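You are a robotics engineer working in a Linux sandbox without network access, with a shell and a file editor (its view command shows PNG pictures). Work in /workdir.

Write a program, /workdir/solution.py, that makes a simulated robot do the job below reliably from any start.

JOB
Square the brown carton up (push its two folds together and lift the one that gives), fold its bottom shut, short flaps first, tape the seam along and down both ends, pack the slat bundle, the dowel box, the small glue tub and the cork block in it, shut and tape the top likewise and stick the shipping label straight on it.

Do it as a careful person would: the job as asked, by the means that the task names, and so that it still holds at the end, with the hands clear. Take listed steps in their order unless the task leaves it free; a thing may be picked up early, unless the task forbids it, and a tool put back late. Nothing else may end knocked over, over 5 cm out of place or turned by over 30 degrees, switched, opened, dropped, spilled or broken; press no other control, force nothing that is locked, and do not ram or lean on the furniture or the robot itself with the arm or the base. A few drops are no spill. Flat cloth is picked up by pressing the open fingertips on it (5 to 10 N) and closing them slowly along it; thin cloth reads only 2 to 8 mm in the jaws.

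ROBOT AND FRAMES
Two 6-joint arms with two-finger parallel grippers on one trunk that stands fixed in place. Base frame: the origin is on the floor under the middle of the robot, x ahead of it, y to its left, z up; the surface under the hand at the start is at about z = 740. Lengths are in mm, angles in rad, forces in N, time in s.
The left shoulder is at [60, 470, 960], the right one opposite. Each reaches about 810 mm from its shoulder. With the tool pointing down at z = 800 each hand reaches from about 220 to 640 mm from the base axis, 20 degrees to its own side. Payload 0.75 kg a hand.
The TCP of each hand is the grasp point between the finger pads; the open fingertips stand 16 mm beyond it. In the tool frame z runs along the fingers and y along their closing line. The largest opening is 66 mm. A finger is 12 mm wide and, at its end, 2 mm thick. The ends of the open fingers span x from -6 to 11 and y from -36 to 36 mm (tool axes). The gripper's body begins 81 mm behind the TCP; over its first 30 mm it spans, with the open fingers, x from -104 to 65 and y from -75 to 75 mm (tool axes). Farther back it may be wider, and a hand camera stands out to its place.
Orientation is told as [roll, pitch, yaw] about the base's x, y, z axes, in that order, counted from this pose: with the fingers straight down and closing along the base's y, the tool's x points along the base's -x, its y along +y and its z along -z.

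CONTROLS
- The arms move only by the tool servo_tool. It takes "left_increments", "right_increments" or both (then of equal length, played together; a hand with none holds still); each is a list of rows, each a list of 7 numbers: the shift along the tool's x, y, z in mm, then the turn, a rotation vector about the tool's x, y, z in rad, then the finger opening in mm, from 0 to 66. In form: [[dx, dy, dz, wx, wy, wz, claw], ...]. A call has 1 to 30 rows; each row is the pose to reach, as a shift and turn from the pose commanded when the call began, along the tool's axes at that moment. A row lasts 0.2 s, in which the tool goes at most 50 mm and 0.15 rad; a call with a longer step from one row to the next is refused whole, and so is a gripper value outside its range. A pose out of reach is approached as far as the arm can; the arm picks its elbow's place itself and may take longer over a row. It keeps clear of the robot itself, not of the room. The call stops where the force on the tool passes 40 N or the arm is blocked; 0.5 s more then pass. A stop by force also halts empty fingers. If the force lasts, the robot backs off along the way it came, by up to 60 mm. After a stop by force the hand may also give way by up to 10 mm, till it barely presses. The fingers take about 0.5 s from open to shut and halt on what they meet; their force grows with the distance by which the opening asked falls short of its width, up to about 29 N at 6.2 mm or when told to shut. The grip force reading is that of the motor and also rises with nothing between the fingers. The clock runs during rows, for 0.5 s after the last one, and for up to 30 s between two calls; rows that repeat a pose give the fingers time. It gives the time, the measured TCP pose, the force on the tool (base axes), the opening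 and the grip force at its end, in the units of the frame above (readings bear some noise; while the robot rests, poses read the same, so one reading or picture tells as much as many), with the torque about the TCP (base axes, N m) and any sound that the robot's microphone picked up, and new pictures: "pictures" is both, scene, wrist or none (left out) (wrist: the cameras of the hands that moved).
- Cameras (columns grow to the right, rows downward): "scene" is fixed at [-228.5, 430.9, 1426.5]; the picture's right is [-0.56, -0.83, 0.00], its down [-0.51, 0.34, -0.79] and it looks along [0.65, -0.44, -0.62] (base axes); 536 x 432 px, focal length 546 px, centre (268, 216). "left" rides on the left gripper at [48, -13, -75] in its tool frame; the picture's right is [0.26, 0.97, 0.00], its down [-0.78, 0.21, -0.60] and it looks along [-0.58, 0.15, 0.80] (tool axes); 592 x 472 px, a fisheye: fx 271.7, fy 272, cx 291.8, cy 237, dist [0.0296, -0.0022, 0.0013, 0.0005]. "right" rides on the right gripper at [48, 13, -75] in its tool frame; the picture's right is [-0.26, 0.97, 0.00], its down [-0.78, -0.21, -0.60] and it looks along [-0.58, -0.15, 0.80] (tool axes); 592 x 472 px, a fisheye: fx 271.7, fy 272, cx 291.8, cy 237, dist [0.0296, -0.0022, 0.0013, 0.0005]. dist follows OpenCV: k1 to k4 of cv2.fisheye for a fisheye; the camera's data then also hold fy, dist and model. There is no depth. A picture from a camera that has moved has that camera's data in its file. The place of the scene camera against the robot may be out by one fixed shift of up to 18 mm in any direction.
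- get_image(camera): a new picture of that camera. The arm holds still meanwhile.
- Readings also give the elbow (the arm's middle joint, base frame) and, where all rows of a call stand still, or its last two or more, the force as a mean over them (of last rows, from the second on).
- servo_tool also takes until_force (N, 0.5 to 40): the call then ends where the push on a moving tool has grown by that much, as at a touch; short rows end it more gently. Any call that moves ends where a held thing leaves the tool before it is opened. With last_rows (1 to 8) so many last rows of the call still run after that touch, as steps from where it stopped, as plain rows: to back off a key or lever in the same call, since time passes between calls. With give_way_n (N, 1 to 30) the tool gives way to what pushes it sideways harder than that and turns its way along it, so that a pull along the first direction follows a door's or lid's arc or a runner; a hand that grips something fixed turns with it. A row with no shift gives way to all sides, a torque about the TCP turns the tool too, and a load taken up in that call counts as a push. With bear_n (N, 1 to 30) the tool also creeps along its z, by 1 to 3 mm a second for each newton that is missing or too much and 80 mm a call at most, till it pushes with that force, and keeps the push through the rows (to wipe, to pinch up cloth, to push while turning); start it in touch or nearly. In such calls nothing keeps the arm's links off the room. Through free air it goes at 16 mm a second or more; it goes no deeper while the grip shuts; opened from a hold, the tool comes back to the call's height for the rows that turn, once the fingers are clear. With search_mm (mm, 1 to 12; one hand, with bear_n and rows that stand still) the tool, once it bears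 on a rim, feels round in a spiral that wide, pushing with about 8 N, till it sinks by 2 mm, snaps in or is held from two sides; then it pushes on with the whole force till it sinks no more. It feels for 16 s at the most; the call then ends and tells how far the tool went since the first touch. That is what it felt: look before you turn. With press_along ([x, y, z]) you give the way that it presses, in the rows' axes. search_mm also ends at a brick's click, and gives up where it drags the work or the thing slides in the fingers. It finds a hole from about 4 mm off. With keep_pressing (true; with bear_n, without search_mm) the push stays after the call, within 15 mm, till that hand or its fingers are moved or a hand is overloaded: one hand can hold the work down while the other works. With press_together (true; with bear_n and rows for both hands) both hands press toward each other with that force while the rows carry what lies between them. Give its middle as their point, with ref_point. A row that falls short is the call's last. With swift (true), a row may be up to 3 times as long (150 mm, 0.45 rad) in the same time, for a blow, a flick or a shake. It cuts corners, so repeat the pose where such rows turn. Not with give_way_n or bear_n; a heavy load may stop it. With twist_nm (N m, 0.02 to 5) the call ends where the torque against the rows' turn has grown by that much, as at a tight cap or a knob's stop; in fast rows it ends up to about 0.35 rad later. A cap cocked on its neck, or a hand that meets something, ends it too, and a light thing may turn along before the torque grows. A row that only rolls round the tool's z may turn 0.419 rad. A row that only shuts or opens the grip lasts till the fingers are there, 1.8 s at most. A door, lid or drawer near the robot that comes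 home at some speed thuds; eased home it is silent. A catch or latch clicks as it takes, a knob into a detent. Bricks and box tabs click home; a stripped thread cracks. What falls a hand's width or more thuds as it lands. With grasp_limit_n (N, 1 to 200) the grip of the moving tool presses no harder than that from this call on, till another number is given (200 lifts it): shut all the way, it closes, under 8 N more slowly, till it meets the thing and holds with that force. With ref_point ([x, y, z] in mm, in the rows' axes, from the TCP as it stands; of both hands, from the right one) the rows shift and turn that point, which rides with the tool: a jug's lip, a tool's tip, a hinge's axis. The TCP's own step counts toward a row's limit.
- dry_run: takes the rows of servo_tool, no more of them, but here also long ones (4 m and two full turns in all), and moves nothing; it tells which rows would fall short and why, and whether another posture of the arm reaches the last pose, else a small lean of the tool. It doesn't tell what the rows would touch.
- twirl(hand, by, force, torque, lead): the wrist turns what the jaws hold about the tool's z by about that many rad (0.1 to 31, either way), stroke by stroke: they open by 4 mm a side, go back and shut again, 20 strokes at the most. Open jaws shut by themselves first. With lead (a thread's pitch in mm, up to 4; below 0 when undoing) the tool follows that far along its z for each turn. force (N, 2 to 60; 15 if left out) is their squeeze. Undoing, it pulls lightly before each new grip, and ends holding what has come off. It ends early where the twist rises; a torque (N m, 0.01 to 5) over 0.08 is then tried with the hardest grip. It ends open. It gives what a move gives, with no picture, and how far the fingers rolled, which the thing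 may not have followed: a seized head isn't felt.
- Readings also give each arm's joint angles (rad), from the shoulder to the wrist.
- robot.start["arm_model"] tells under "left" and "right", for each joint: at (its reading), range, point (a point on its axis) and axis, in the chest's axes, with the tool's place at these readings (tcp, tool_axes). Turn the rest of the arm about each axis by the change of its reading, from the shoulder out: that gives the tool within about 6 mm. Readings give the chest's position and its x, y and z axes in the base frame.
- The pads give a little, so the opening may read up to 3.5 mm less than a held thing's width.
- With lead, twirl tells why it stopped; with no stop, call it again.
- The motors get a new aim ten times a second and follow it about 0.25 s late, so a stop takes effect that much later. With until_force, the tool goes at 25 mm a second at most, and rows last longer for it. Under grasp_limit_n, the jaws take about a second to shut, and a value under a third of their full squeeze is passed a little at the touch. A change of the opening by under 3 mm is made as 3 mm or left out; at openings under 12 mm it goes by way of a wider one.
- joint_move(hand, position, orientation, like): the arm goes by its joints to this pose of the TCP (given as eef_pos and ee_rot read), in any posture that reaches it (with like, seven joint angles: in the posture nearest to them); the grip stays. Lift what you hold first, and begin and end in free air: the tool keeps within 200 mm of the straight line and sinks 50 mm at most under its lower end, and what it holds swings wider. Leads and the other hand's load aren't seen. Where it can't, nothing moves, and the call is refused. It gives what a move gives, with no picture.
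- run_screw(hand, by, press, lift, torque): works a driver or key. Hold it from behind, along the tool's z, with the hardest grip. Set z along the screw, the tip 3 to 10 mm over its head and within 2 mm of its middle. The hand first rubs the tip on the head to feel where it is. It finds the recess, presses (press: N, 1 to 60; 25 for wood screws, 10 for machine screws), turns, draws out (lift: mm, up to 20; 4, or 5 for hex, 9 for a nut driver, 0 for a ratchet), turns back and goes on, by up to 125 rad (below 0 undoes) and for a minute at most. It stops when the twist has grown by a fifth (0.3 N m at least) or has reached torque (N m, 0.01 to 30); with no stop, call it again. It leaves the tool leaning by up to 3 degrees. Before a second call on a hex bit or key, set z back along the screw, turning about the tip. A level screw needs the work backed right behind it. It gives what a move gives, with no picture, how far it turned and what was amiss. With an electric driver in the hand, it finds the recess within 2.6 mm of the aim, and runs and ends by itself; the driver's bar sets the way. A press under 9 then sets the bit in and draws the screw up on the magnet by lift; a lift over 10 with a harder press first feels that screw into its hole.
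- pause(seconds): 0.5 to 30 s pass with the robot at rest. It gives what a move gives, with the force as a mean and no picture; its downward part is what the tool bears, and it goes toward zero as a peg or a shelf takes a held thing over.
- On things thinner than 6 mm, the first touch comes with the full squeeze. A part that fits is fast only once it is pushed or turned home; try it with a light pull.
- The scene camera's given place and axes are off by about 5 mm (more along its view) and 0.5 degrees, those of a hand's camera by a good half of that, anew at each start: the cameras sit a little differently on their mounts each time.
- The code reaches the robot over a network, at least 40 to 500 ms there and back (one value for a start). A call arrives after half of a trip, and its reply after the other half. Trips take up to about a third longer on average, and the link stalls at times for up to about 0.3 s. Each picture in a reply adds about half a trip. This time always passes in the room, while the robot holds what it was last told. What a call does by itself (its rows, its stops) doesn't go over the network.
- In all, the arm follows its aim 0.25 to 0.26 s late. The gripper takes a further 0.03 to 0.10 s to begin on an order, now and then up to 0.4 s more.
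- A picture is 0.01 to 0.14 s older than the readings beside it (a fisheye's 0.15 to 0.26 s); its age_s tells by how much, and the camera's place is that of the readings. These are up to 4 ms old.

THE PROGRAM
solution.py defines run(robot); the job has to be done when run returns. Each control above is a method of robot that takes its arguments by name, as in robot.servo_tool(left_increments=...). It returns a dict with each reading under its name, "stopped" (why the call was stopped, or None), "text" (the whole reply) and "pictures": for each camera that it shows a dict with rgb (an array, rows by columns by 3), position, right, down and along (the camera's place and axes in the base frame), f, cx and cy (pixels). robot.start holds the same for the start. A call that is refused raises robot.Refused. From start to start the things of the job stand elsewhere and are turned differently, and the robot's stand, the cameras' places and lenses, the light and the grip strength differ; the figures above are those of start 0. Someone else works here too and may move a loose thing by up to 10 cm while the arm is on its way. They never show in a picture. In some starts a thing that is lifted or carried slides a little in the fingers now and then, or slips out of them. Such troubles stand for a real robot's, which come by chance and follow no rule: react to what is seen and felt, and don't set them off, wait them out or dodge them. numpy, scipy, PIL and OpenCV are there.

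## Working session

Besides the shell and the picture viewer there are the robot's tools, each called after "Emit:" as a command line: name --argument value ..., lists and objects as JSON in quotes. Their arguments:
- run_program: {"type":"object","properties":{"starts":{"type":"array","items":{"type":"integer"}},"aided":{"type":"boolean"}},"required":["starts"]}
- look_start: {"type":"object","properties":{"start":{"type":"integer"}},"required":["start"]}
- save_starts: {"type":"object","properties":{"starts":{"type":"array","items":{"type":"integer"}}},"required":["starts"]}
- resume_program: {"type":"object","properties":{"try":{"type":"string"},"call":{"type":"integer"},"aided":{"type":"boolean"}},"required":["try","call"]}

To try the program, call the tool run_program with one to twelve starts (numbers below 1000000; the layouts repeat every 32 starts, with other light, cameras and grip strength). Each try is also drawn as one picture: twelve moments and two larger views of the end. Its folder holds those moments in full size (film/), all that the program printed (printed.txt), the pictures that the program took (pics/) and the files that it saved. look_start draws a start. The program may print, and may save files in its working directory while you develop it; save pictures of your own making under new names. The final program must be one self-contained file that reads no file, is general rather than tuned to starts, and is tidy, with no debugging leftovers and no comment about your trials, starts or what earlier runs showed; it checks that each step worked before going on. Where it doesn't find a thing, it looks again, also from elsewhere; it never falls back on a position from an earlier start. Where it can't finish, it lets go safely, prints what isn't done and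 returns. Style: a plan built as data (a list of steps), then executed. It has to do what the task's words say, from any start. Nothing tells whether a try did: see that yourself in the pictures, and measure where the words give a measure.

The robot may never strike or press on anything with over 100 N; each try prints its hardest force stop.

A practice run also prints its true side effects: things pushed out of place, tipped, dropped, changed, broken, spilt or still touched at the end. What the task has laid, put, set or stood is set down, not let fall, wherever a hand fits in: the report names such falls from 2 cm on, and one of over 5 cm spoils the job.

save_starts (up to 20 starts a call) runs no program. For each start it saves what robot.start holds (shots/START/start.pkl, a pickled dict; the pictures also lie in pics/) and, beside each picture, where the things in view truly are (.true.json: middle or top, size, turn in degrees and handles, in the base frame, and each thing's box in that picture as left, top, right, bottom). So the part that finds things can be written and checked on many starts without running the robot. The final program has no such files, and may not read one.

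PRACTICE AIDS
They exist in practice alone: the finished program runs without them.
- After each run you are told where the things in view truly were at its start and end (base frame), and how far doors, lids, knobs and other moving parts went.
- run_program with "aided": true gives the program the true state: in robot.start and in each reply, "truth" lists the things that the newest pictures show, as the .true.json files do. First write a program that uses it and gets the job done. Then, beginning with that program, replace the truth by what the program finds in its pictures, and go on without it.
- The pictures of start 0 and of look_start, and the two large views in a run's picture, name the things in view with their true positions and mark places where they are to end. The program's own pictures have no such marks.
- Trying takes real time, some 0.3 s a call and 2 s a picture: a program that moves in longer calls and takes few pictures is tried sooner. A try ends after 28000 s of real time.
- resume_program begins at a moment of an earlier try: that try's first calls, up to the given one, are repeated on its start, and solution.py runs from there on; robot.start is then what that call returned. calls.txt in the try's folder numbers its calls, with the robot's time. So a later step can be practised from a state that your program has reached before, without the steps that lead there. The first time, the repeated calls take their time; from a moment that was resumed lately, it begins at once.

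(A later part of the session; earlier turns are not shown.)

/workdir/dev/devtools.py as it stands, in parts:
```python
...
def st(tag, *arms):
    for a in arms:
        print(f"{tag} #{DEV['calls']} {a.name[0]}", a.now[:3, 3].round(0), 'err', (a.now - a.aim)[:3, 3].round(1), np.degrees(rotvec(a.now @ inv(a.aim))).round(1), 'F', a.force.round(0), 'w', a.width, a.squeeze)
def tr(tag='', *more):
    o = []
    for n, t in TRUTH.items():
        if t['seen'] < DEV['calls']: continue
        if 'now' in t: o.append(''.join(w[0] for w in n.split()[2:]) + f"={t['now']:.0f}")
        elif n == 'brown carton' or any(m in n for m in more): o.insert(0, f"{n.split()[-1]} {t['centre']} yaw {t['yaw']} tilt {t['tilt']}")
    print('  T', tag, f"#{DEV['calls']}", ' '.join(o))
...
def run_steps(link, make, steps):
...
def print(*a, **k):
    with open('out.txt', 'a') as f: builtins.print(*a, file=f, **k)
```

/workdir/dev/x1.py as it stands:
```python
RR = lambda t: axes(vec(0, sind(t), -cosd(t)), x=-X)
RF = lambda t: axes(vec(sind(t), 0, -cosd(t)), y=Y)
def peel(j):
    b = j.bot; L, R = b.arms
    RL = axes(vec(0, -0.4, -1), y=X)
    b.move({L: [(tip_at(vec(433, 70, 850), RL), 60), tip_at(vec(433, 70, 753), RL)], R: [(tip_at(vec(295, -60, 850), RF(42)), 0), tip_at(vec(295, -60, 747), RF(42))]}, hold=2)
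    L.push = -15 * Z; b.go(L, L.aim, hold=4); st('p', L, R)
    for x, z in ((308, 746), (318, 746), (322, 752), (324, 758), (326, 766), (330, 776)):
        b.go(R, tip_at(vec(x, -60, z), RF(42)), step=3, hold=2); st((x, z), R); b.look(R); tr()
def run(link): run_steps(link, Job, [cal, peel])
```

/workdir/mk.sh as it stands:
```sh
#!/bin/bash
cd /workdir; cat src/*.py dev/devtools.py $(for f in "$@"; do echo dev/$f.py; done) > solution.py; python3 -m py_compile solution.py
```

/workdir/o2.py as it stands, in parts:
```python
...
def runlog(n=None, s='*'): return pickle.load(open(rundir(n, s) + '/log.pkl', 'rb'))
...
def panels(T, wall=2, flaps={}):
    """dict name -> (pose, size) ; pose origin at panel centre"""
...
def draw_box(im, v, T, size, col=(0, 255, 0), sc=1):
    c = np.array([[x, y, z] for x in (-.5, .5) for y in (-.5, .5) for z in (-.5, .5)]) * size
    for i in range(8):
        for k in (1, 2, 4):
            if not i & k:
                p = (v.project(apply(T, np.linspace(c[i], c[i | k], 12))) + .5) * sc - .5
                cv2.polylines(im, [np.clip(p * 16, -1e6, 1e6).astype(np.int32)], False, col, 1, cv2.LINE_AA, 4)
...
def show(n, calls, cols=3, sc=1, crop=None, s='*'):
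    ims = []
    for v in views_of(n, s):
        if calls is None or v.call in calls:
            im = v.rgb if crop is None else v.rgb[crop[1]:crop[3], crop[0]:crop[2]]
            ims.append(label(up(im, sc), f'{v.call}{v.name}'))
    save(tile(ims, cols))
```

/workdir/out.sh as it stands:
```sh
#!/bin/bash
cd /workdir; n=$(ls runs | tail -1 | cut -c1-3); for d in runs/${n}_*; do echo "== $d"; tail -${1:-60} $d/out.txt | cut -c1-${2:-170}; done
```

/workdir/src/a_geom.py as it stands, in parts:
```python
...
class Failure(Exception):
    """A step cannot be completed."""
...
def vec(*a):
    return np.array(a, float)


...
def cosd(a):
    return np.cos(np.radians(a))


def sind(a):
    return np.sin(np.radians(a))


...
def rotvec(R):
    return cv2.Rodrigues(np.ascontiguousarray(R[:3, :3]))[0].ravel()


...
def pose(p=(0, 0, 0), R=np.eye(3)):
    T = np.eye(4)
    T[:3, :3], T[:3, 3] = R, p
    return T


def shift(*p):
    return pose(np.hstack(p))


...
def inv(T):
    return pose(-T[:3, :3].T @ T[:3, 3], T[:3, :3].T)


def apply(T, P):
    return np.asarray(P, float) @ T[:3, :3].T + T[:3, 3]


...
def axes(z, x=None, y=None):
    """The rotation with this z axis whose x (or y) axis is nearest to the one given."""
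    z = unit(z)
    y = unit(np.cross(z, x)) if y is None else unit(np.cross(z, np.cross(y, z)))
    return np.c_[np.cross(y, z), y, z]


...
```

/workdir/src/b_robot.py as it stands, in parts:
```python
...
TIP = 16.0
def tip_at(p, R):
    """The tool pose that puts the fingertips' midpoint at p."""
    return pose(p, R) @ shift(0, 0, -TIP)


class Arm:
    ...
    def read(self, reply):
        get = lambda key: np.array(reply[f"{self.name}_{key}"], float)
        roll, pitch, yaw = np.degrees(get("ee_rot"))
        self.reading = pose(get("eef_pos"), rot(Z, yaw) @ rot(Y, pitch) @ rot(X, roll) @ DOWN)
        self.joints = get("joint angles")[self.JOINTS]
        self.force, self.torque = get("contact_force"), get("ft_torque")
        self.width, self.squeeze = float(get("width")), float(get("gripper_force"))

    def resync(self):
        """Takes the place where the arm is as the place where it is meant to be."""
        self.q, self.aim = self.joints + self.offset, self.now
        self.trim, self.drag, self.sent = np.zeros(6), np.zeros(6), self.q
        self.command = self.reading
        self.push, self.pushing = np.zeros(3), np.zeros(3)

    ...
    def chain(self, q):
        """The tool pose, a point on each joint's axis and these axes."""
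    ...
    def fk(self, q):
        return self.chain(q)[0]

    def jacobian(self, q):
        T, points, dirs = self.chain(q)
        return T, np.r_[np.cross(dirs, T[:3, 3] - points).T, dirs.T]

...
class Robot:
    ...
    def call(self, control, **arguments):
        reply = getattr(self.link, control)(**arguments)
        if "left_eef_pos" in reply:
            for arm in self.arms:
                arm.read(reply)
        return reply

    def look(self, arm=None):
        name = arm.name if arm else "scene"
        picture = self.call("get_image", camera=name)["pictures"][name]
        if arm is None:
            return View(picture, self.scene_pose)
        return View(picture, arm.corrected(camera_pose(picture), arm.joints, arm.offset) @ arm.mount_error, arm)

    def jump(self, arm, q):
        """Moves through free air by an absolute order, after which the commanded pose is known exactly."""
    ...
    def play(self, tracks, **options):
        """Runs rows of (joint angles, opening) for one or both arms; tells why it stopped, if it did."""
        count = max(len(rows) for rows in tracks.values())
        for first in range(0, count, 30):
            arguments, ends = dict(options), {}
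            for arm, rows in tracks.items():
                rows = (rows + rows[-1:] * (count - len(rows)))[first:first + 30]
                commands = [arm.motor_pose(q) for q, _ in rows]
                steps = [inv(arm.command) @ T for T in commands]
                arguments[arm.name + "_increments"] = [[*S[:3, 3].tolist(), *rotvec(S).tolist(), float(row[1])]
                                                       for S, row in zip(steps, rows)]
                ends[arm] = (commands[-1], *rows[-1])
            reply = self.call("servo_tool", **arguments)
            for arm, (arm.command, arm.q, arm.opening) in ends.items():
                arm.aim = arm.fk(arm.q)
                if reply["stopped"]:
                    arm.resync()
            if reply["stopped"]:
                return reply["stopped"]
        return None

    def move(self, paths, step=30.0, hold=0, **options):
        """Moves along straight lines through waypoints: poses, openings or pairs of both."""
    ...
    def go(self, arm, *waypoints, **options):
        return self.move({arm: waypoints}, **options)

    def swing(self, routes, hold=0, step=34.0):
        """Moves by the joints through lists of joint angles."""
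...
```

```bash
cd /workdir && ./out.sh 60; rm -f v/a.png; python3 -c "
from o2 import *
show(None,None,3,1.6,(130,60,460,280))"
```

```text
== runs/016_start15
restored 008_start15/ck_53.2_372.pkl cal 0.0
  ! 31 None ["right hand out of reach, approached as far as the arm can: row 17 (row 17: the arm would meet the robot's body; short by 8.0 mm and 0.0 rad)"]
p #32 l [425.  79. 806.] err [-7.6  2.6 38.4] [ 0.9  0.9 -0.6] F [ 1. -1.  2.] w 60.0 0.1
p #32 r [282. -61. 816.] err [-1.8 -0.6 57.4] [-0.5  0.3 -0.1] F [ 0. -3.  3.] w 0.0 25.2
(308, 746) #33 r [296. -65. 812.] err [-1.3 -4.6 54.5] [-1.   0.3  0.1] F [-3. -6.  3.] w 0.0 25.0
  T  #34 carton [433.0, 75.0, 742.0] yaw -90.0 tilt 0 lbf=0 lw=2 rbf=-0 ltf=0 bbf=0 fbf=0 bw=178 btf=0 ftf=0
(318, 746) #35 r [306. -66. 813.] err [-0.8 -5.6 54.8] [-1.1  0.4 -0.1] F [-3. -6.  2.] w 0.0 25.3
  T  #36 carton [433.0, 75.0, 742.0] yaw -90.0 tilt 0 lbf=0 lw=2 rbf=-0 ltf=0 bbf=0 fbf=0 bw=178 btf=0 ftf=0
(322, 752) #37 r [310. -63. 820.] err [-1.5 -3.  56.3] [-1.  -0.1  0.1] F [-0. -1. -5.] w 0.0 24.8
  T  #38 carton [433.0, 75.0, 742.0] yaw -90.0 tilt 0 lbf=0 lw=2 rbf=-0 ltf=0 bbf=0 fbf=0 bw=178 btf=0 ftf=0
(324, 758) #39 r [312. -64. 825.] err [-1.  -3.8 54.8] [-1.  0.  0.] F [-0.  0. -4.] w 0.0 25.1
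  T  #40 carton [433.0, 75.0, 742.0] yaw -90.0 tilt 0 lbf=0 lw=2 rbf=-0 ltf=0 bbf=0 fbf=0 bw=178 btf=0 ftf=0
(326, 766) #41 r [313. -64. 831.] err [-2.6 -4.5 52.9] [-1.3  0.1  0.1] F [-1. -0. -4.] w 0.0 24.7
  T  #42 carton [433.0, 75.0, 742.0] yaw -90.0 tilt 0 lbf=0 lw=2 rbf=-0 ltf=0 bbf=0 fbf=0 bw=178 btf=0 ftf=0
(330, 776) #43 r [319. -63. 843.] err [-0.6 -3.3 54.9] [-1.1  0.1 -0.3] F [ 0. -0. -5.] w 0.0 25.0
  T  #44 carton [433.0, 75.0, 742.0] yaw -90.0 tilt 0 lbf=0 lw=2 rbf=-0 ltf=0 bbf=0 fbf=0 bw=178 btf=0 ftf=0
CK peel call 44 t=69
```

View /workdir/v/a.png

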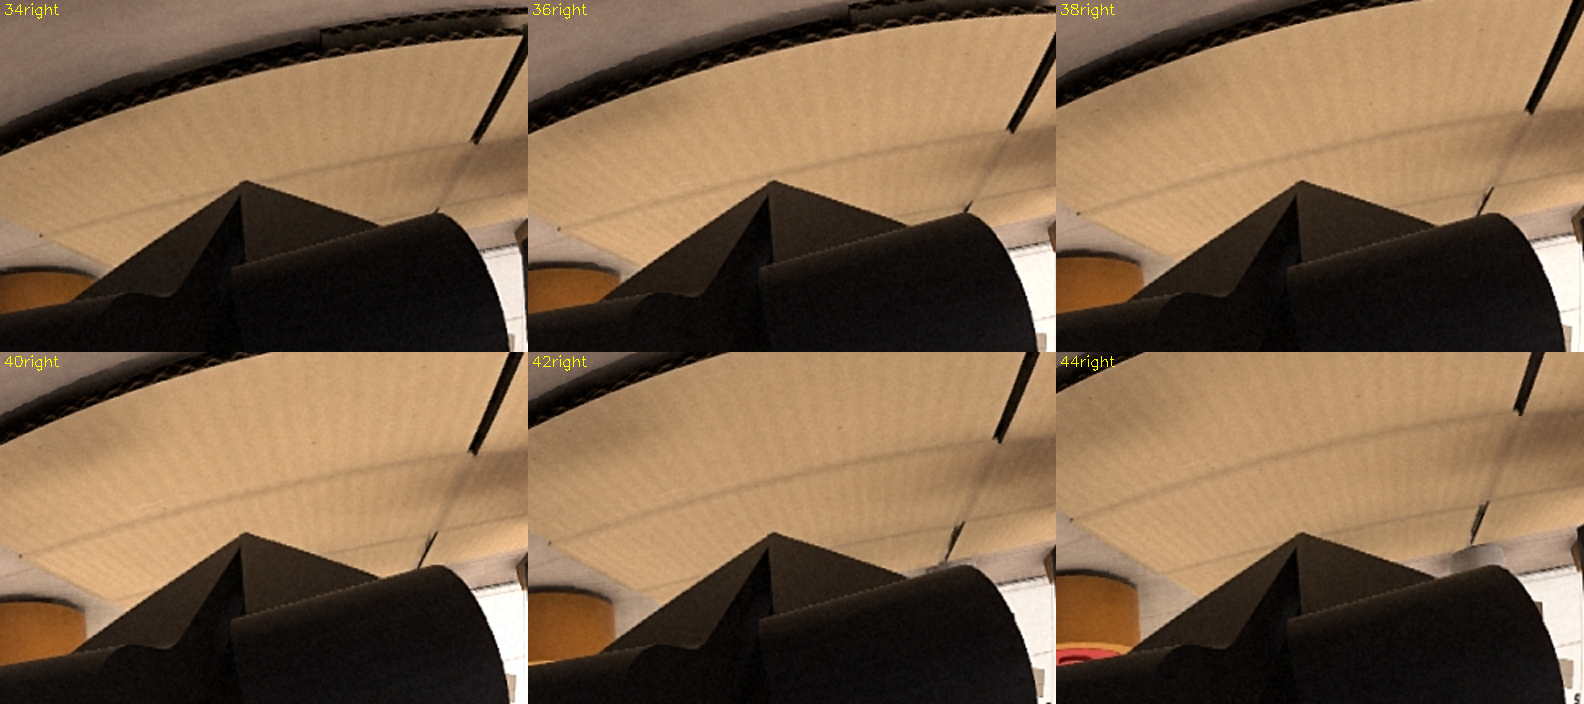

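```bash
cd /workdir
cat > dev/x2.py <<'EOF'
def body(j):
    b = j.bot; L, R = b.arms
    b.swing({L: [vec(-0.6, -0.26, 2.0, 0, 1.2, 0.14)]}, hold=1)
    def test(*Ts):
        rows = [[*S[:3, 3].tolist(), *rotvec(S).tolist(), 66.0] for S in (inv(R.command) @ T for T in Ts)]
        return b.link.dry_run(right_increments=rows)
    first = True
    for t in (0, 45, 80):
        Rm = axes(vec(sind(t), 0, -cosd(t)), y=Y)
        W = lambda x, y, z: pose(vec(x, y, z), Rm) @ shift(0, 0, 199.75)
        for y in (-250, -60, 60):
            for z in {0: (960, 1060, 1160), 45: (900, 1000, 1100), 80: (800, 900, 1000)}[t]:
                xs = np.arange(260, -30, -10)
                r = test(*[W(x, y, z) for x in xs])
                if first: print(r.keys(), r['text'][:900]); first = False
                import re
                m = re.search(r'row (\d+)', r['text'])
                print(t, y, z, 'x', xs[int(m[1]) - 1] if m else None, r['text'][m.start():m.start() + 110] if m else r['text'][:50])
    b.swing({L: [vec(-0.1, -0.26, 1.6, -1.5, -1.6, 0.0)]}, hold=2); b.look(L)
    b.swing({L: [vec(-0.1, -0.26, 1.6, -1.5, 1.9, 0.0)]}, hold=2); b.look(L)
def run(link): run_steps(link, Job, [cal, body])
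EOF
./mk.sh x0 x2
```

```text
(no output)
```

Emit:
resume_program --try "008_start15" --call 30 --aided true

```text
start 15: the program ran to its end; ended at 67 s after 34 calls; force stops 0; side effects: none; picture: runs/017_start15/film.png
truly, at the start (base frame, mm): brown carton middle [433.0, 75.0, 742.0], turned -90.0 degrees; slat bundle middle [451.0, 364.0, 755.0], turned -178.0 degrees; brown carton inside top [393.0, 75.0, 818.0], turned -90.0 degrees; dowel box middle [431.0, 476.0, 757.0], turned 71.0 degrees; small glue tub middle [609.0, 54.0, 757.0], turned 3.0 degrees; cork block middle [610.0, 206.0, 754.0], turned 98.0 degrees; shipping label middle [493.0, -445.0, 815.0], turned -90.0 degrees; brown carton back bottom flap middle [349.0, -75.0, 751.0], turned to 0.0 degrees (shut 90.0, open 0.0); brown carton back wall middle [433.0, -75.0, 751.0], turned to 178.0 degrees (shut 90.0, open 0.0); brown carton left wall middle [433.0, 110.0, 748.0], turned to 2.0 degrees (shut 90.0, open 0.0); brown carton left top flap middle [513.0, 110.0, 748.0], turned to 0.0 degrees (shut 90.0, open 0.0); brown carton left bottom flap middle [353.0, 110.0, 748.0], turned to 0.0 degrees (shut 90.0, open 0.0); brown carton front bottom flap middle [349.0, 75.0, 742.0], turned to 0.0 degrees (shut 90.0, open 0.0); brown carton back top flap middle [517.0, -75.0, 751.0], turned to 0.0 degrees (shut 90.0, open 0.0); brown carton front top flap middle [517.0, 75.0, 742.0], turned to 0.0 degrees (shut 90.0, open 0.0); red tape gun middle [462.0, -291.0, 769.0], turned 10.0 degrees
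truly, at the end (base frame, mm): brown carton middle [433.0, 75.0, 742.0], turned -90.0 degrees; slat bundle middle [451.0, 364.0, 755.0], turned -178.0 degrees; brown carton inside top [393.0, 75.0, 818.0], turned -90.0 degrees; dowel box middle [431.0, 476.0, 757.0], turned 71.0 degrees; small glue tub middle [609.0, 54.0, 757.0], turned 3.0 degrees; cork block middle [610.0, 206.0, 754.0], turned 98.0 degrees; shipping label middle [493.0, -445.0, 815.0], turned -90.0 degrees; label feeder middle [519.0, -445.0, 777.0], turned -90.0 degrees; red tape gun middle [462.0, -291.0, 769.0], turned 10.0 degrees; brown carton right bottom flap middle [353.0, -110.0, 744.0], turned to -0.0 degrees (shut 90.0, open 0.0); brown carton right wall middle [433.0, -110.0, 744.0], turned to 2.0 degrees (shut 90.0, open 0.0); brown carton right top flap middle [513.0, -110.0, 744.0], turned to -0.0 degrees (shut 90.0, open 0.0); brown carton back bottom flap middle [349.0, -75.0, 751.0], turned to 0.0 degrees (shut 90.0, open 0.0); brown carton back wall middle [433.0, -75.0, 751.0], turned to 178.0 degrees (shut 90.0, open 0.0)
truly, parts that move: brown carton back bottom flap turns from 90 (shut) to 0 (open) degrees: 0 at the start, 0 to 0 on the way, 0 at the end; brown carton back wall turns from 90 (shut) to 0 (open) degrees: 178 at the start, 178 to 178 on the way, 178 at the end; brown carton left wall turns from 90 (shut) to 0 (open) degrees: 2 at the start, 2 to 2 on the way, 2 at the end; brown carton left top flap turns from 90 (shut) to 0 (open) degrees: 0 at the start, 0 to 0 on the way, 0 at the end; brown carton left bottom flap turns from 90 (shut) to 0 (open) degrees: 0 at the start, 0 to 0 on the way, 0 at the end; brown carton front bottom flap turns from 90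 (shut) to 0 (open) degrees: 0 at the start, 0 to 0 on the way, 0 at the end; brown carton back top flap turns from 90 (shut) to 0 (open) degrees: 0 at the start, 0 to 0 on the way, 0 at the end; brown carton front top flap turns from 90 (shut) to 0 (open) degrees: 0 at the start, 0 to 0 on the way, 0 at the end
```

```bash
cd /workdir && ./out.sh 60 400; rm -f v/a.png; python3 -c "
from o2 import *
show(None,None,3,1)"
```

```text
== runs/017_start15
restored 008_start15/ck_53.2_372.pkl cal 0.0
dict_keys(['stopped', 'text', 'right hand would fall short', 'truth', 'pictures']) right hand would fall short: row 4, 5, 6, 7, 8, 9, 10, 11, 12, 13, 14, 15, 16, 17, 18, 19, 20, 21, 22, 23, 24, 25, 26, 27, 28, 29 (row 4: the arm would meet the robot's body; short by 7.0 mm and 0.0 rad; no clear posture reaches the last pose from here)
0 -250 960 x 230 row 4, 5, 6, 7, 8, 9, 10, 11, 12, 13, 14, 15, 16, 17, 18, 19, 20, 21, 22, 23, 24, 25, 26, 27, 28, 29 (row 4: t
0 -250 1060 x None every row is in reach
0 -250 1160 x None every row is in reach
0 -60 960 x 230 row 4, 5, 6, 7, 8, 9, 10, 11, 12, 13, 14, 15, 16, 17, 18, 19, 20, 21, 22, 23, 24, 25, 26, 27, 28, 29 (row 4: t
0 -60 1060 x None every row is in reach
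0 -60 1160 x None every row is in reach
0 60 960 x 230 row 4, 5, 6, 7, 8, 9, 10, 11, 12, 13, 14, 15, 16, 17, 18, 19, 20, 21, 22, 23, 24, 25, 26, 27, 28, 29 (row 4: t
0 60 1060 x None every row is in reach
0 60 1160 x None every row is in reach
45 -250 900 x 160 row 11, 12, 13, 14, 15, 16, 17, 18, 19, 20, 21, 22, 23, 24, 25, 26, 27, 28, 29 (row 11: the arm would meet the
45 -250 1000 x None every row is in reach
45 -250 1100 x None every row is in reach
45 -60 900 x 160 row 11, 12, 13, 14, 15, 16, 17, 18, 19, 20, 21, 22, 23, 24, 25, 26, 27, 28, 29 (row 11: the arm would meet the
45 -60 1000 x None every row is in reach
45 -60 1100 x None every row is in reach
45 60 900 x 150 row 12, 13, 14, 15, 16, 17, 18, 19, 20, 21, 22, 23, 24, 25, 26, 27, 28, 29 (row 12: the arm would meet the rob
45 60 1000 x None every row is in reach
45 60 1100 x None every row is in reach
80 -250 800 x 250 row 2, 3, 4, 5, 6, 7, 8, 9, 10, 11, 12, 13, 14, 15, 16, 17, 18, 19, 20, 21, 22, 23, 24, 25, 26, 27, 28, 29 (ro
80 -250 900 x 70 row 20, 21, 22, 23, 24, 25, 26, 27, 28, 29 (row 20: the arm would meet the robot's body; short by 13.0 mm and 
80 -250 1000 x None every row is in reach
80 -60 800 x 200 row 7, 8, 9, 10, 11, 12, 13, 14, 15, 16, 17, 18, 19, 20, 21, 22, 23, 24, 25, 26, 27, 28, 29 (row 7: the arm wo
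80 -60 900 x 70 row 20, 21, 22, 23, 24, 25, 26, 27, 28, 29 (row 20: the arm would meet the robot's body; short by 12.0 mm and 
80 -60 1000 x None every row is in reach
80 60 800 x 260 row 1, 2, 3, 4, 5, 6, 7, 8, 9, 10, 11, 12, 13, 14, 15, 16, 17, 18, 19, 20, 21, 22, 23, 24, 25, 26, 27, 28, 29 
80 60 900 x 70 row 20, 21, 22, 23, 24, 25, 26, 27, 28, 29 (row 20: the arm would meet the robot's body; short by 12.0 mm and 
80 60 1000 x None every row is in reach
  ! 32 None ["left hand out of reach, approached as far as the arm can: row 17 (row 17: the arm can't take that pose from this posture; short by 22.0 mm and 0.105 rad)"]
  ! 35 None ['left hand out of reach, approached as far as the arm can: row 9 (row 9: joint 4 at its end (1 is at the shoulder); short by 13.0 mm and 0.087 rad)']
  ! 36 None ['left hand out of reach, approached as far as the arm can: row 1 (row 1: joint 4 at its end (1 is at the shoulder); short by 16.0 mm and 0.087 rad)']
CK body call 37 t=67
```

View /workdir/v/a.png

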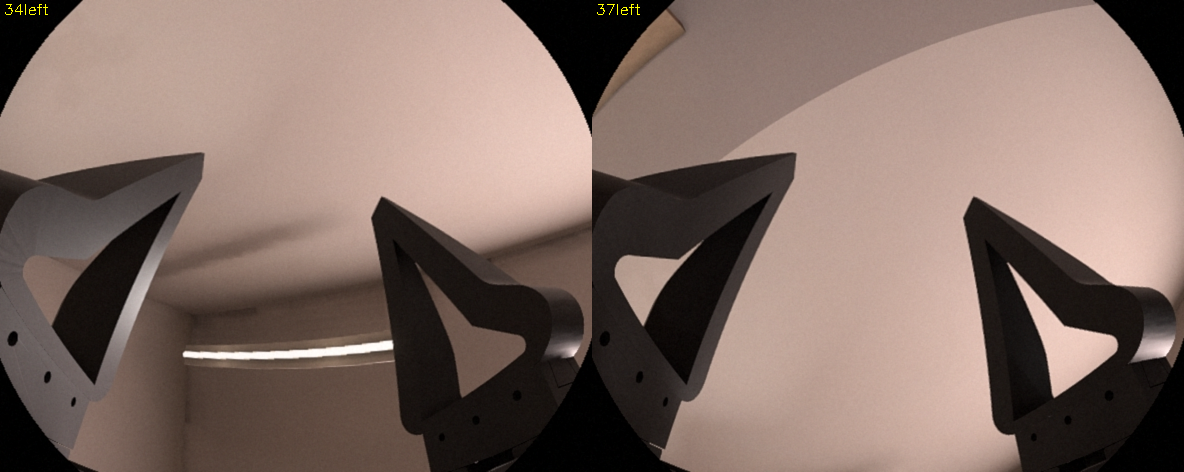

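```bash
cd /workdir
python3 - <<'EOF'
s=open('src/b_robot.py').read()
s=s.replace("""            for arm, (arm.command, arm.q, arm.opening) in ends.items():
                arm.aim = arm.fk(arm.q)
                if reply["stopped"]:
                    arm.resync()
            if reply["stopped"]:
                return reply["stopped"]
""","""            stopped = reply["stopped"] or ("out of reach" if "out of reach" in reply["text"] else None)
            for arm, (arm.command, arm.q, arm.opening) in ends.items():
                arm.aim = arm.fk(arm.q)
                if stopped:
                    arm.resync()
            if stopped:
                return stopped
""")
open('src/b_robot.py','w').write(s)
s=open('dev/x1.py').read().replace('RF(42)','RF(30)')
open('dev/x1.py','w').write(s)
EOF
./mk.sh x0 x1
```

```text
(no output)
```

Emit:
resume_program --try "008_start15" --call 30 --aided true

```text
start 15: the program ran to its end; ended at 70 s after 14 calls; force stops 0; side effects: pk carton left is still touched; picture: runs/018_start15/film.png
truly, at the start (base frame, mm): brown carton middle [433.0, 75.0, 742.0], turned -90.0 degrees; slat bundle middle [451.0, 364.0, 755.0], turned -178.0 degrees; brown carton inside top [393.0, 75.0, 818.0], turned -90.0 degrees; dowel box middle [431.0, 476.0, 757.0], turned 71.0 degrees; small glue tub middle [609.0, 54.0, 757.0], turned 3.0 degrees; cork block middle [610.0, 206.0, 754.0], turned 98.0 degrees; shipping label middle [493.0, -445.0, 815.0], turned -90.0 degrees; brown carton back bottom flap middle [349.0, -75.0, 751.0], turned to 0.0 degrees (shut 90.0, open 0.0); brown carton back wall middle [433.0, -75.0, 751.0], turned to 178.0 degrees (shut 90.0, open 0.0); brown carton left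 wall middle [433.0, 110.0, 748.0], turned to 2.0 degrees (shut 90.0, open 0.0); brown carton left top flap middle [513.0, 110.0, 748.0], turned to 0.0 degrees (shut 90.0, open 0.0); brown carton left bottom flap middle [353.0, 110.0, 748.0], turned to 0.0 degrees (shut 90.0, open 0.0); brown carton front bottom flap middle [349.0, 75.0, 742.0], turned to 0.0 degrees (shut 90.0, open 0.0); brown carton back top flap middle [517.0, -75.0, 751.0], turned to 0.0 degrees (shut 90.0, open 0.0); brown carton front top flap middle [517.0, 75.0, 742.0], turned to 0.0 degrees (shut 90.0, open 0.0); red tape gun middle [462.0, -291.0, 769.0], turned 10.0 degrees
truly, at the end (base frame, mm): brown carton middle [435.0, 74.0, 742.0], turned -89.0 degrees; slat bundle middle [451.0, 364.0, 755.0], turned -178.0 degrees; brown carton inside top [396.0, 73.0, 818.0], turned -89.0 degrees; dowel box middle [431.0, 476.0, 757.0], turned 71.0 degrees; small glue tub middle [609.0, 54.0, 757.0], turned 3.0 degrees; cork block middle [610.0, 206.0, 754.0], turned 98.0 degrees; shipping label middle [493.0, -445.0, 815.0], turned -90.0 degrees; brown carton left wall middle [435.0, 110.0, 748.0], turned to 2.0 degrees (shut 90.0, open 0.0); brown carton back bottom flap middle [355.0, -78.0, 751.0], turned to 0.5 degrees (shut 90.0, open 0.0); brown carton right bottom flap middle [360.0, -113.0, 744.0], turned to -0.1 degrees (shut 90.0, open 0.0); brown carton left bottom flap middle [355.0, 108.0, 748.0], turned to 0.0 degrees (shut 90.0, open 0.0); brown carton front bottom flap middle [352.0, 72.0, 742.0], turned to 0.0 degrees (shut 90.0, open 0.0); brown carton left top flap middle [515.0, 112.0, 748.0], turned to 0.0 degrees (shut 90.0, open 0.0); brown carton front top flap middle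 [519.0, 76.0, 742.0], turned to 0.0 degrees (shut 90.0, open 0.0); brown carton back wall middle [439.0, -75.0, 751.0], turned to 178.0 degrees (shut 90.0, open 0.0); brown carton back top flap middle [523.0, -73.0, 751.0], turned to 0.0 degrees (shut 90.0, open 0.0)
truly, parts that move: brown carton back bottom flap turns from 90 (shut) to 0 (open) degrees: 0 at the start, -9.3 to 0.5 on the way, 0.5 at the end; brown carton back wall turns from 90 (shut) to 0 (open) degrees: 178 at the start, 178 to 178 on the way, 178 at the end; brown carton left wall turns from 90 (shut) to 0 (open) degrees: 2 at the start, 2 to 2 on the way, 2 at the end; brown carton left top flap turns from 90 (shut) to 0 (open) degrees: 0 at the start, 0 to 0 on the way, 0 at the end; brown carton left bottom flap turns from 90 (shut) to 0 (open) degrees: 0 at the start, 0 to 0 on the way, 0 at the end; brown carton front bottom flap turns from 90 (shut) to 0 (open) degrees: 0 at the start, 0 to 0 on the way, 0 at the end; brown carton back top flap turns from 90 (shut) to 0 (open) degrees: 0 at the start, 0 to 0 on the way, 0 at the end; brown carton front top flap turns from 90 (shut) to 0 (open) degrees: 0 at the start, 0 to 0 on the way, 0 at the end
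```

```bash
cd /workdir && ./out.sh 60; rm -f v/a.png; python3 -c "
from o2 import *
show(None,None,3,1.6,(130,60,460,280))"
```

```text
== runs/018_start15
restored 008_start15/ck_53.2_372.pkl cal 0.0
p #32 l [432.  74. 771.] err [-0.9 -1.8  3.3] [-0.1 -0.2 -0.4] F [ 1. -1. 12.] w 59.8 0.1
p #32 r [285. -59. 761.] err [-2.2  1.4 -0.2] [-0.3  0.1  0.2] F [-2. -8.  6.] w 0.0 25.2
(308, 746) #33 r [292. -54. 760.] err [-8.4  5.8  0.6] [0.  0.2 1. ] F [-6. -8.  4.] w 0.0 25.3
  T  #34 carton [433.0, 74.0, 742.0] yaw -90.0 tilt 0 lbf=0 lw=2 rbf=-0 ltf=0 bbf=0 fbf=0 bw=178 btf=0 ftf=0
(318, 746) #35 r [301. -53. 761.] err [-9.2  6.8  0.8] [-0.   0.2  1.3] F [-8. -5.  8.] w 0.0 24.9
  T  #36 carton [433.0, 74.0, 742.0] yaw -90.0 tilt 0 lbf=0 lw=2 rbf=-0 ltf=0 bbf=0 fbf=0 bw=178 btf=0 ftf=0
(322, 752) #37 r [306. -56. 763.] err [-8.3  4.2 -2.8] [-0.1  0.2  0.8] F [-2.  3. -6.] w 0.0 25.2
  T  #38 carton [434.0, 74.0, 742.0] yaw -90.0 tilt 0 lbf=0 lw=2 rbf=-0 ltf=0 bbf=-2 fbf=0 bw=178 btf=0 ftf=0
(324, 758) #39 r [306. -56. 767.] err [-10.    4.1  -5. ] [-0.2  0.3  1. ] F [-3.  3. -7.] w 0.0 25.1
  T  #40 carton [434.0, 74.0, 742.0] yaw -90.0 tilt 0 lbf=0 lw=2 rbf=-0 ltf=0 bbf=-5 fbf=0 bw=178 btf=0 ftf=0
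(326, 766) #41 r [307. -56. 773.] err [-11.1   4.   -6.7] [-0.6  0.4  1. ] F [-2.  2. -9.] w 0.0 24.8
  T  #42 carton [434.0, 74.0, 742.0] yaw -90.0 tilt 0 lbf=0 lw=2 rbf=-0 ltf=0 bbf=-9 fbf=0 bw=178 btf=0 ftf=0
(330, 776) #43 r [323. -61. 789.] err [ 1.  -1.  -1.2] [-0.2  0.  -0.3] F [-0.  1. -4.] w 0.0 24.6
  T  #44 carton [435.0, 74.0, 742.0] yaw -89.0 tilt 0 lbf=0 lw=2 rbf=-0 ltf=0 bbf=0 fbf=0 bw=178 btf=0 ftf=0
CK peel call 44 t=70
```

View /workdir/v/a.png

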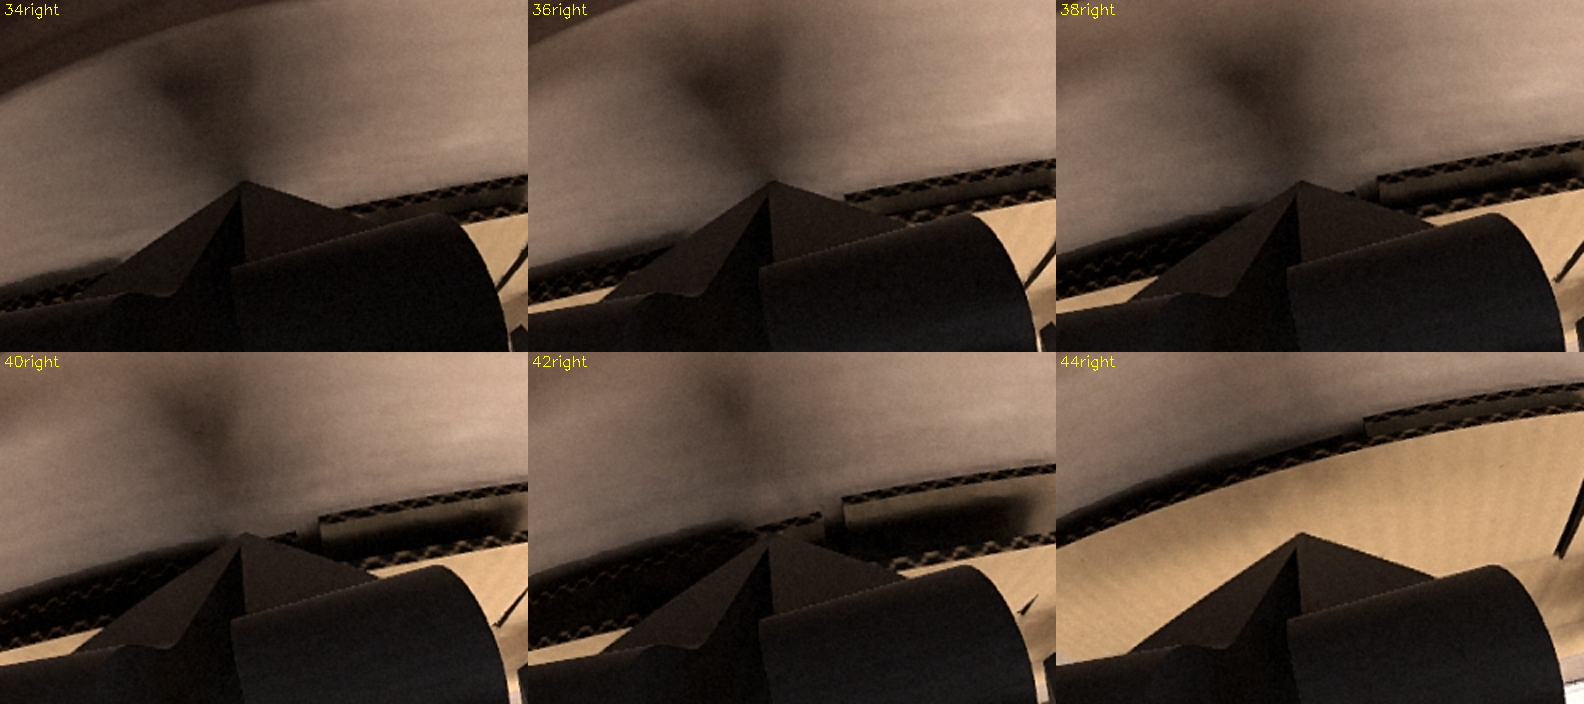

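```bash
cd /workdir && python3 - <<'EOF'
from o2 import *
for n in (18,14,13):
  for k,c,d in runlog(n):
    if k=='play' and 'right' in d and (n!=14 or c in(33,35,37,47,49,51,53)):
        e=d['right']; T,J=RA.jacobian(e['q'])
        tau=J[:3].T@e['force']/1000+J[3:].T@e['torque']
        _,pts,dirs=RA.chain(e['q']); Jt=np.cross(dirs,apply(T,Z*TIP)-pts)/1000
        w=1/vec(.41,3,2.5,.16,.2,.08)
        F=np.linalg.lstsq(Jt*w[:,None],tau*w,rcond=None)[0]
        t2=np.degrees(e['q']-e['rows'][-1])/RA.SAG
        F2=np.linalg.lstsq(Jt*w[:,None],t2*w,rcond=None)[0]
        print(n,c,tau,F.round(1),t2,F2.round(1))
EOF
```

```text
18 31 [-0.71 -1.31  1.88  0.2   1.62 -0.06] [-2.5 -7.5  6.5] [ 0.46  1.09 -1.92  0.92  0.72 -0.21] [-4.2 -5.  -1.7]
18 33 [ 0.87 -0.14  2.68  0.87  1.17  0.08] [-6.2 -7.   2.5] [ 1.66  0.27 -1.86  0.75  0.48 -0.16] [-6.2 -3.6  2.5]
18 35 [ 2.08 -2.13  1.2   0.72  0.81  0.07] [-8.1 -5.1  6.5] [ 1.87  0.16 -2.61  0.79  0.54 -0.22] [-6.9 -3.8  3.4]
18 37 [ 1.51  2.34  0.43  0.51 -0.94  0.03] [-1.6  3.3 -6.4] [ 1.51  2.22 -0.86  0.3   0.12  0.07] [-4.1 -1.   2.7]
18 39 [ 1.84  2.77  0.92  0.69 -0.87  0.05] [-2.7  2.8 -6.6] [ 1.78  3.99 -0.09  0.37 -0.32  0.07] [-3.5  0.9 -0.6]
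18 41 [ 1.44  3.84  1.73  0.83 -0.7   0.05] [-2.3  1.9 -8.6] [ 1.96  5.54 -0.29  0.49 -0.05  0.06] [-4.6 -0.4  0.1]
18 43 [ 0.19  1.84  0.76  0.39 -0.24  0.12] [-0.1  0.6 -5.2] [-0.21  1.88 -1.07  0.23  0.48 -0.02] [-1.  -2.3 -0.4]
14 33 [-0.07  2.95  2.14  0.56  0.13  0.04] [-0.7 -1.5 -5.7] [ 0.31  2.26 -0.9  -0.34  0.59  0.17] [-1.6 -2.   7.2]
14 35 [ 0.31  1.67  0.88  0.32 -0.19  0.04] [-0.4  0.6 -3.7] [ 0.23  3.28 -2.39 -0.06  0.58  0.08] [-1.8 -2.4  4. ]
14 37 [-0.57  0.32  2.43  0.35  1.48  0.04] [-3.9 -6.8  1.8] [ 0.19  2.66 -2.29 -0.06  0.85  0.01] [-3.  -3.7  5.2]
14 47 [-1.58  1.35 -0.98 -0.33 -1.25 -0.07] [ 5.7 -0.1 -6.4] [-1.08  3.63  0.23 -1.81  0.21  0.23] [ -1.8  -5.6 -18.2]
14 49 [-0.84  0.35 -1.98  0.33 -1.25  0.04] [ 6.2  2.9 -2.5] [-0.81  0.05  2.01  0.11 -0.45 -0.1 ] [ 2.1 -0.3  0.3]
14 51 [ 0.88 -0.77  1.33 -0.27  0.98  0.07] [-4.9 -2.5  2.5] [-0.17  1.04 -1.56 -0.78  0.61  0.11] [-4.5 -5.2  0.1]
14 53 [-0.7   1.06 -1.14  0.15 -1.06 -0.06] [ 4.9  2.6 -3.8] [-0.17  2.24 -0.06 -0.05  0.3  -0.18] [-1.3 -1.6  1.6]
13 31 [-0.38 -1.52 -0.97  0.05 -0.13  0.06] [ 0.5 -0.6  3.9] [-0.29  1.5   0.04 -0.39  0.36 -0.06] [-1.1 -1.9 -3.6]
13 32 [-0.38  0.44  2.96 -0.38  1.56 -0.01] [-6.  -5.8  2.6] [-0.18  0.79  1.17 -0.52 -0.33  0.03] [ 2.1  0.4 -9.6]
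13 33 [-3.83  0.24  2.73 -1.18  1.36 -0.  ] [ -3.  -12.4   5.9] [-0.02  0.79 -0.22 -0.84  0.43  0.16] [-0.8 -2.1 -9.9]
13 34 [-6.57  0.9   5.43 -2.26  2.33  0.05] [ -4.8 -21.4   6. ] [-0.02  0.79 -0.22 -0.93  0.56  0.18] [ -1.2  -2.6 -10.3]
13 35 [-9.31  1.59  6.23 -2.91  2.36  0.15] [ -3.2 -27.    8.2] [-0.02  0.79 -0.92 -0.84  0.81  0.16] [-2.4 -3.3 -7.4]
13 37 [-9.58  3.07  3.67 -2.89  0.51  0.07] [  4.9 -21.2   0.6] [-0.08  0.18 -0.52 -0.49  0.05 -0.03] [ 0.5 -0.7 -5.9]
13 39 [-0.28 -0.72 -0.15  0.    0.18  0.03] [-0.7 -1.2  2.9] [-0.24  3.44  0.92 -0.42 -1.77 -0.04] [  8.4   5.4 -17.2]
```

```bash
cd /workdir
cat > dev/x1.py <<'EOF'
RR = lambda t: axes(vec(0, sind(t), -cosd(t)), x=-X)
def wall(): return TRUTH['brown carton left wall']['now'], TRUTH['brown carton back wall']['now']
def square(j):
    b = j.bot; L, R = b.arms
    RL = RR(-35)
    pad = lambda y, z, t=15: tip_at(vec(433, y, z), RR(t)) @ shift(0, 33, 0)
    b.move({L: [(tip_at(vec(433, 215, 850), RL), 0), tip_at(vec(433, 200, 755), RL)], R: [(pad(-205, 880), 66), pad(-200, 760)]}, hold=2)
    b.move({L: [tip_at(vec(433, 192, 741), RL)], R: [pad(-200, 740)]}, step=4, hold=3)
    print('table', apply(L.now, Z * TIP), apply(R.now, (0, -33, TIP)))
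    for z in (748, 750, 752, 754):
        b.go(R, pad(-198, z), step=6, hold=1); b.go(R, pad(-176, z), step=6, hold=1)
        print(z, 'contact', apply(R.now, (0, -33, TIP)))
        L.push, R.push = -22 * Y, 22 * Y
        b.move({R: [R.aim], L: [L.aim]}, hold=8)
        if b.go(R, pad(-176, z + 20), step=4, hold=3): break
        st(z, L, R); b.look(R); tr(wall())
        if wall()[1] < 176: return
        L.push, R.push = 0 * Y, 0 * Y
        b.move({R: [pad(-176, z)], L: [L.aim]}, step=4, hold=4)
    raise Failure('no')
def run(link): run_steps(link, Job, [cal, square])
EOF
./mk.sh x0 x1
```

```text
(no output)
```

Emit:
resume_program --try "008_start15" --call 30 --aided true

```text
start 15: the program ran to its end; ended at 87 s after 19 calls; force stops 0; side effects: pk carton is still touched; pk carton back is still touched; picture: runs/019_start15/film.png
truly, at the start (base frame, mm): brown carton middle [433.0, 75.0, 742.0], turned -90.0 degrees; slat bundle middle [451.0, 364.0, 755.0], turned -178.0 degrees; brown carton inside top [393.0, 75.0, 818.0], turned -90.0 degrees; dowel box middle [431.0, 476.0, 757.0], turned 71.0 degrees; small glue tub middle [609.0, 54.0, 757.0], turned 3.0 degrees; cork block middle [610.0, 206.0, 754.0], turned 98.0 degrees; shipping label middle [493.0, -445.0, 815.0], turned -90.0 degrees; brown carton back bottom flap middle [349.0, -75.0, 751.0], turned to 0.0 degrees (shut 90.0, open 0.0); brown carton back wall middle [433.0, -75.0, 751.0], turned to 178.0 degrees (shut 90.0, open 0.0); brown carton left wall middle [433.0, 110.0, 748.0], turned to 2.0 degrees (shut 90.0, open 0.0); brown carton left top flap middle [513.0, 110.0, 748.0], turned to 0.0 degrees (shut 90.0, open 0.0); brown carton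 left bottom flap middle [353.0, 110.0, 748.0], turned to 0.0 degrees (shut 90.0, open 0.0); brown carton front bottom flap middle [349.0, 75.0, 742.0], turned to 0.0 degrees (shut 90.0, open 0.0); brown carton back top flap middle [517.0, -75.0, 751.0], turned to 0.0 degrees (shut 90.0, open 0.0); brown carton front top flap middle [517.0, 75.0, 742.0], turned to 0.0 degrees (shut 90.0, open 0.0); red tape gun middle [462.0, -291.0, 769.0], turned 10.0 degrees
truly, at the end (base frame, mm): brown carton middle [438.0, 85.0, 742.0], turned -89.0 degrees; slat bundle middle [451.0, 364.0, 755.0], turned -178.0 degrees; brown carton inside top [398.0, 85.0, 819.0], turned -89.0 degrees; dowel box middle [431.0, 476.0, 757.0], turned 71.0 degrees; small glue tub middle [609.0, 54.0, 757.0], turned 3.0 degrees; cork block middle [610.0, 206.0, 754.0], turned 98.0 degrees; shipping label middle [493.0, -445.0, 815.0], turned -90.0 degrees; brown carton left wall middle [437.0, 122.0, 759.0], turned to 10.0 degrees (shut 90.0, open 0.0); brown carton back wall middle [440.0, -62.0, 772.0], turned to 170.0 degrees (shut 90.0, open 0.0); brown carton left bottom flap middle [357.0, 121.0, 759.0], turned to 0.0 degrees (shut 90.0, open 0.0); brown carton back bottom flap middle [356.0, -63.0, 772.0], turned to 0.0 degrees (shut 90.0, open 0.0); brown carton left top flap middle [517.0, 123.0, 759.0], turned to 0.0 degrees (shut 90.0, open 0.0); brown carton back top flap middle [523.0, -61.0, 772.0], turned to 0.0 degrees (shut 90.0, open 0.0); brown carton front bottom flap middle [354.0, 84.0, 742.0], turned to 0.3 degrees (shut 90.0, open 0.0); brown carton front top flap middle [521.0, 87.0, 742.0], turned to 0.0 degrees (shut 90.0, open 0.0); red tape gun middle [462.0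, -291.0, 769.0], turned 10.0 degrees
truly, parts that move: brown carton back bottom flap turns from 90 (shut) to 0 (open) degrees: 0 at the start, 0 to 0 on the way, 0 at the end; brown carton back wall turns from 90 (shut) to 0 (open) degrees: 178 at the start, 170 to 178 on the way, 170 at the end; brown carton left wall turns from 90 (shut) to 0 (open) degrees: 2 at the start, 2 to 10 on the way, 10 at the end; brown carton left top flap turns from 90 (shut) to 0 (open) degrees: 0 at the start, 0 to 0 on the way, 0 at the end; brown carton left bottom flap turns from 90 (shut) to 0 (open) degrees: 0 at the start, 0 to 0 on the way, 0 at the end; brown carton front bottom flap turns from 90 (shut) to 0 (open) degrees: 0 at the start, 0 to 0.3 on the way, 0.3 at the end; brown carton back top flap turns from 90 (shut) to 0 (open) degrees: 0 at the start, 0 to 0 on the way, 0 at the end; brown carton front top flap turns from 90 (shut) to 0 (open) degrees: 0 at the start, 0 to 0 on the way, 0 at the end
```

```bash
cd /workdir && ./out.sh 60
```

```text
== runs/019_start15
restored 008_start15/ck_53.2_372.pkl cal 0.0
table [433.17 193.62 742.3 ] [ 431.28 -200.    741.77]
748 contact [ 432.02 -178.42  747.12]
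748 #36 l [435. 201. 756.] err [1.8 0.1 1.8] [-0.2 -0.6 -0.3] F [-4. 26. 10.] w 0.0 26.6
748 #36 r [ 432. -149.  791.] err [-0.9 -0.9 -1.3] [-0.3  0.1  0.4] F [  2. -19.  -4.] w 66.0 0.6
  T (2.0, 178.0) #37 carton [434.0, 87.0, 748.0] yaw -90.0 tilt 3 lbf=0 lw=2 ltf=0 bbf=0 fbf=-0 bw=178 btf=0 ftf=-0
750 contact [ 433.54 -178.98  748.08]
750 #42 l [435. 200. 756.] err [ 2.3 -1.2  1.8] [-0.1 -0.7 -0.5] F [-2. 23.  7.] w 0.0 26.0
750 #42 r [ 432. -150.  791.] err [-0.9 -1.8 -2.8] [-0.6  0.2  0.6] F [  2. -20.  -5.] w 66.0 0.1
  T (2.0, 178.0) #43 carton [437.0, 86.0, 748.0] yaw -89.0 tilt 3 lbf=0 lw=2 ltf=0 bbf=0 fbf=0 bw=178 btf=0 ftf=0
752 contact [ 432.87 -179.67  750.92]
752 #48 l [436. 200. 756.] err [ 3.  -1.5  1.7] [-0.  -0.6 -0.3] F [-3. 23.  7.] w 0.0 26.6
752 #48 r [ 433. -149.  796.] err [-0.3 -0.9 -0.1] [-0.5  0.   0.4] F [  1. -20.  -3.] w 66.0 0.4
  T (10.0, 170.0) #49 carton [438.0, 85.0, 742.0] yaw -89.0 tilt 0 lbf=0 lw=10 ltf=0 bbf=0 fbf=0 bw=170 btf=0 ftf=0
CK square call 49 t=87
```

```bash
cd /workdir
cat >> dev/x1.py <<'EOF'
def more(j):
    b = j.bot; L, R = b.arms
    P = lambda a, r=150: tip_at(vec(436, -29 - r * cosd(a), 746 + r * sind(a)), RR(15 + a / 3)) @ shift(0, 33, 0)
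    L.push, R.push = -8 * Y, 8 * Y
    b.move({R: [P(20), P(30), P(45)], L: [L.aim] * 3}, step=6, hold=3); st(45, L, R); b.look(R); tr(wall())
    L.push, R.push = 0 * Y, 0 * Y
    b.move({R: [P(45), P(30), P(20), P(10, 170)], L: [L.aim] * 4}, step=6, hold=3); st(45, L, R); b.look(R); tr(wall())
    b.call('pause', seconds=10); b.look(R); tr(wall())
def run(link): run_steps(link, Job, [cal, square, more])
EOF
./mk.sh x0 x1
```

```text
(no output)
```

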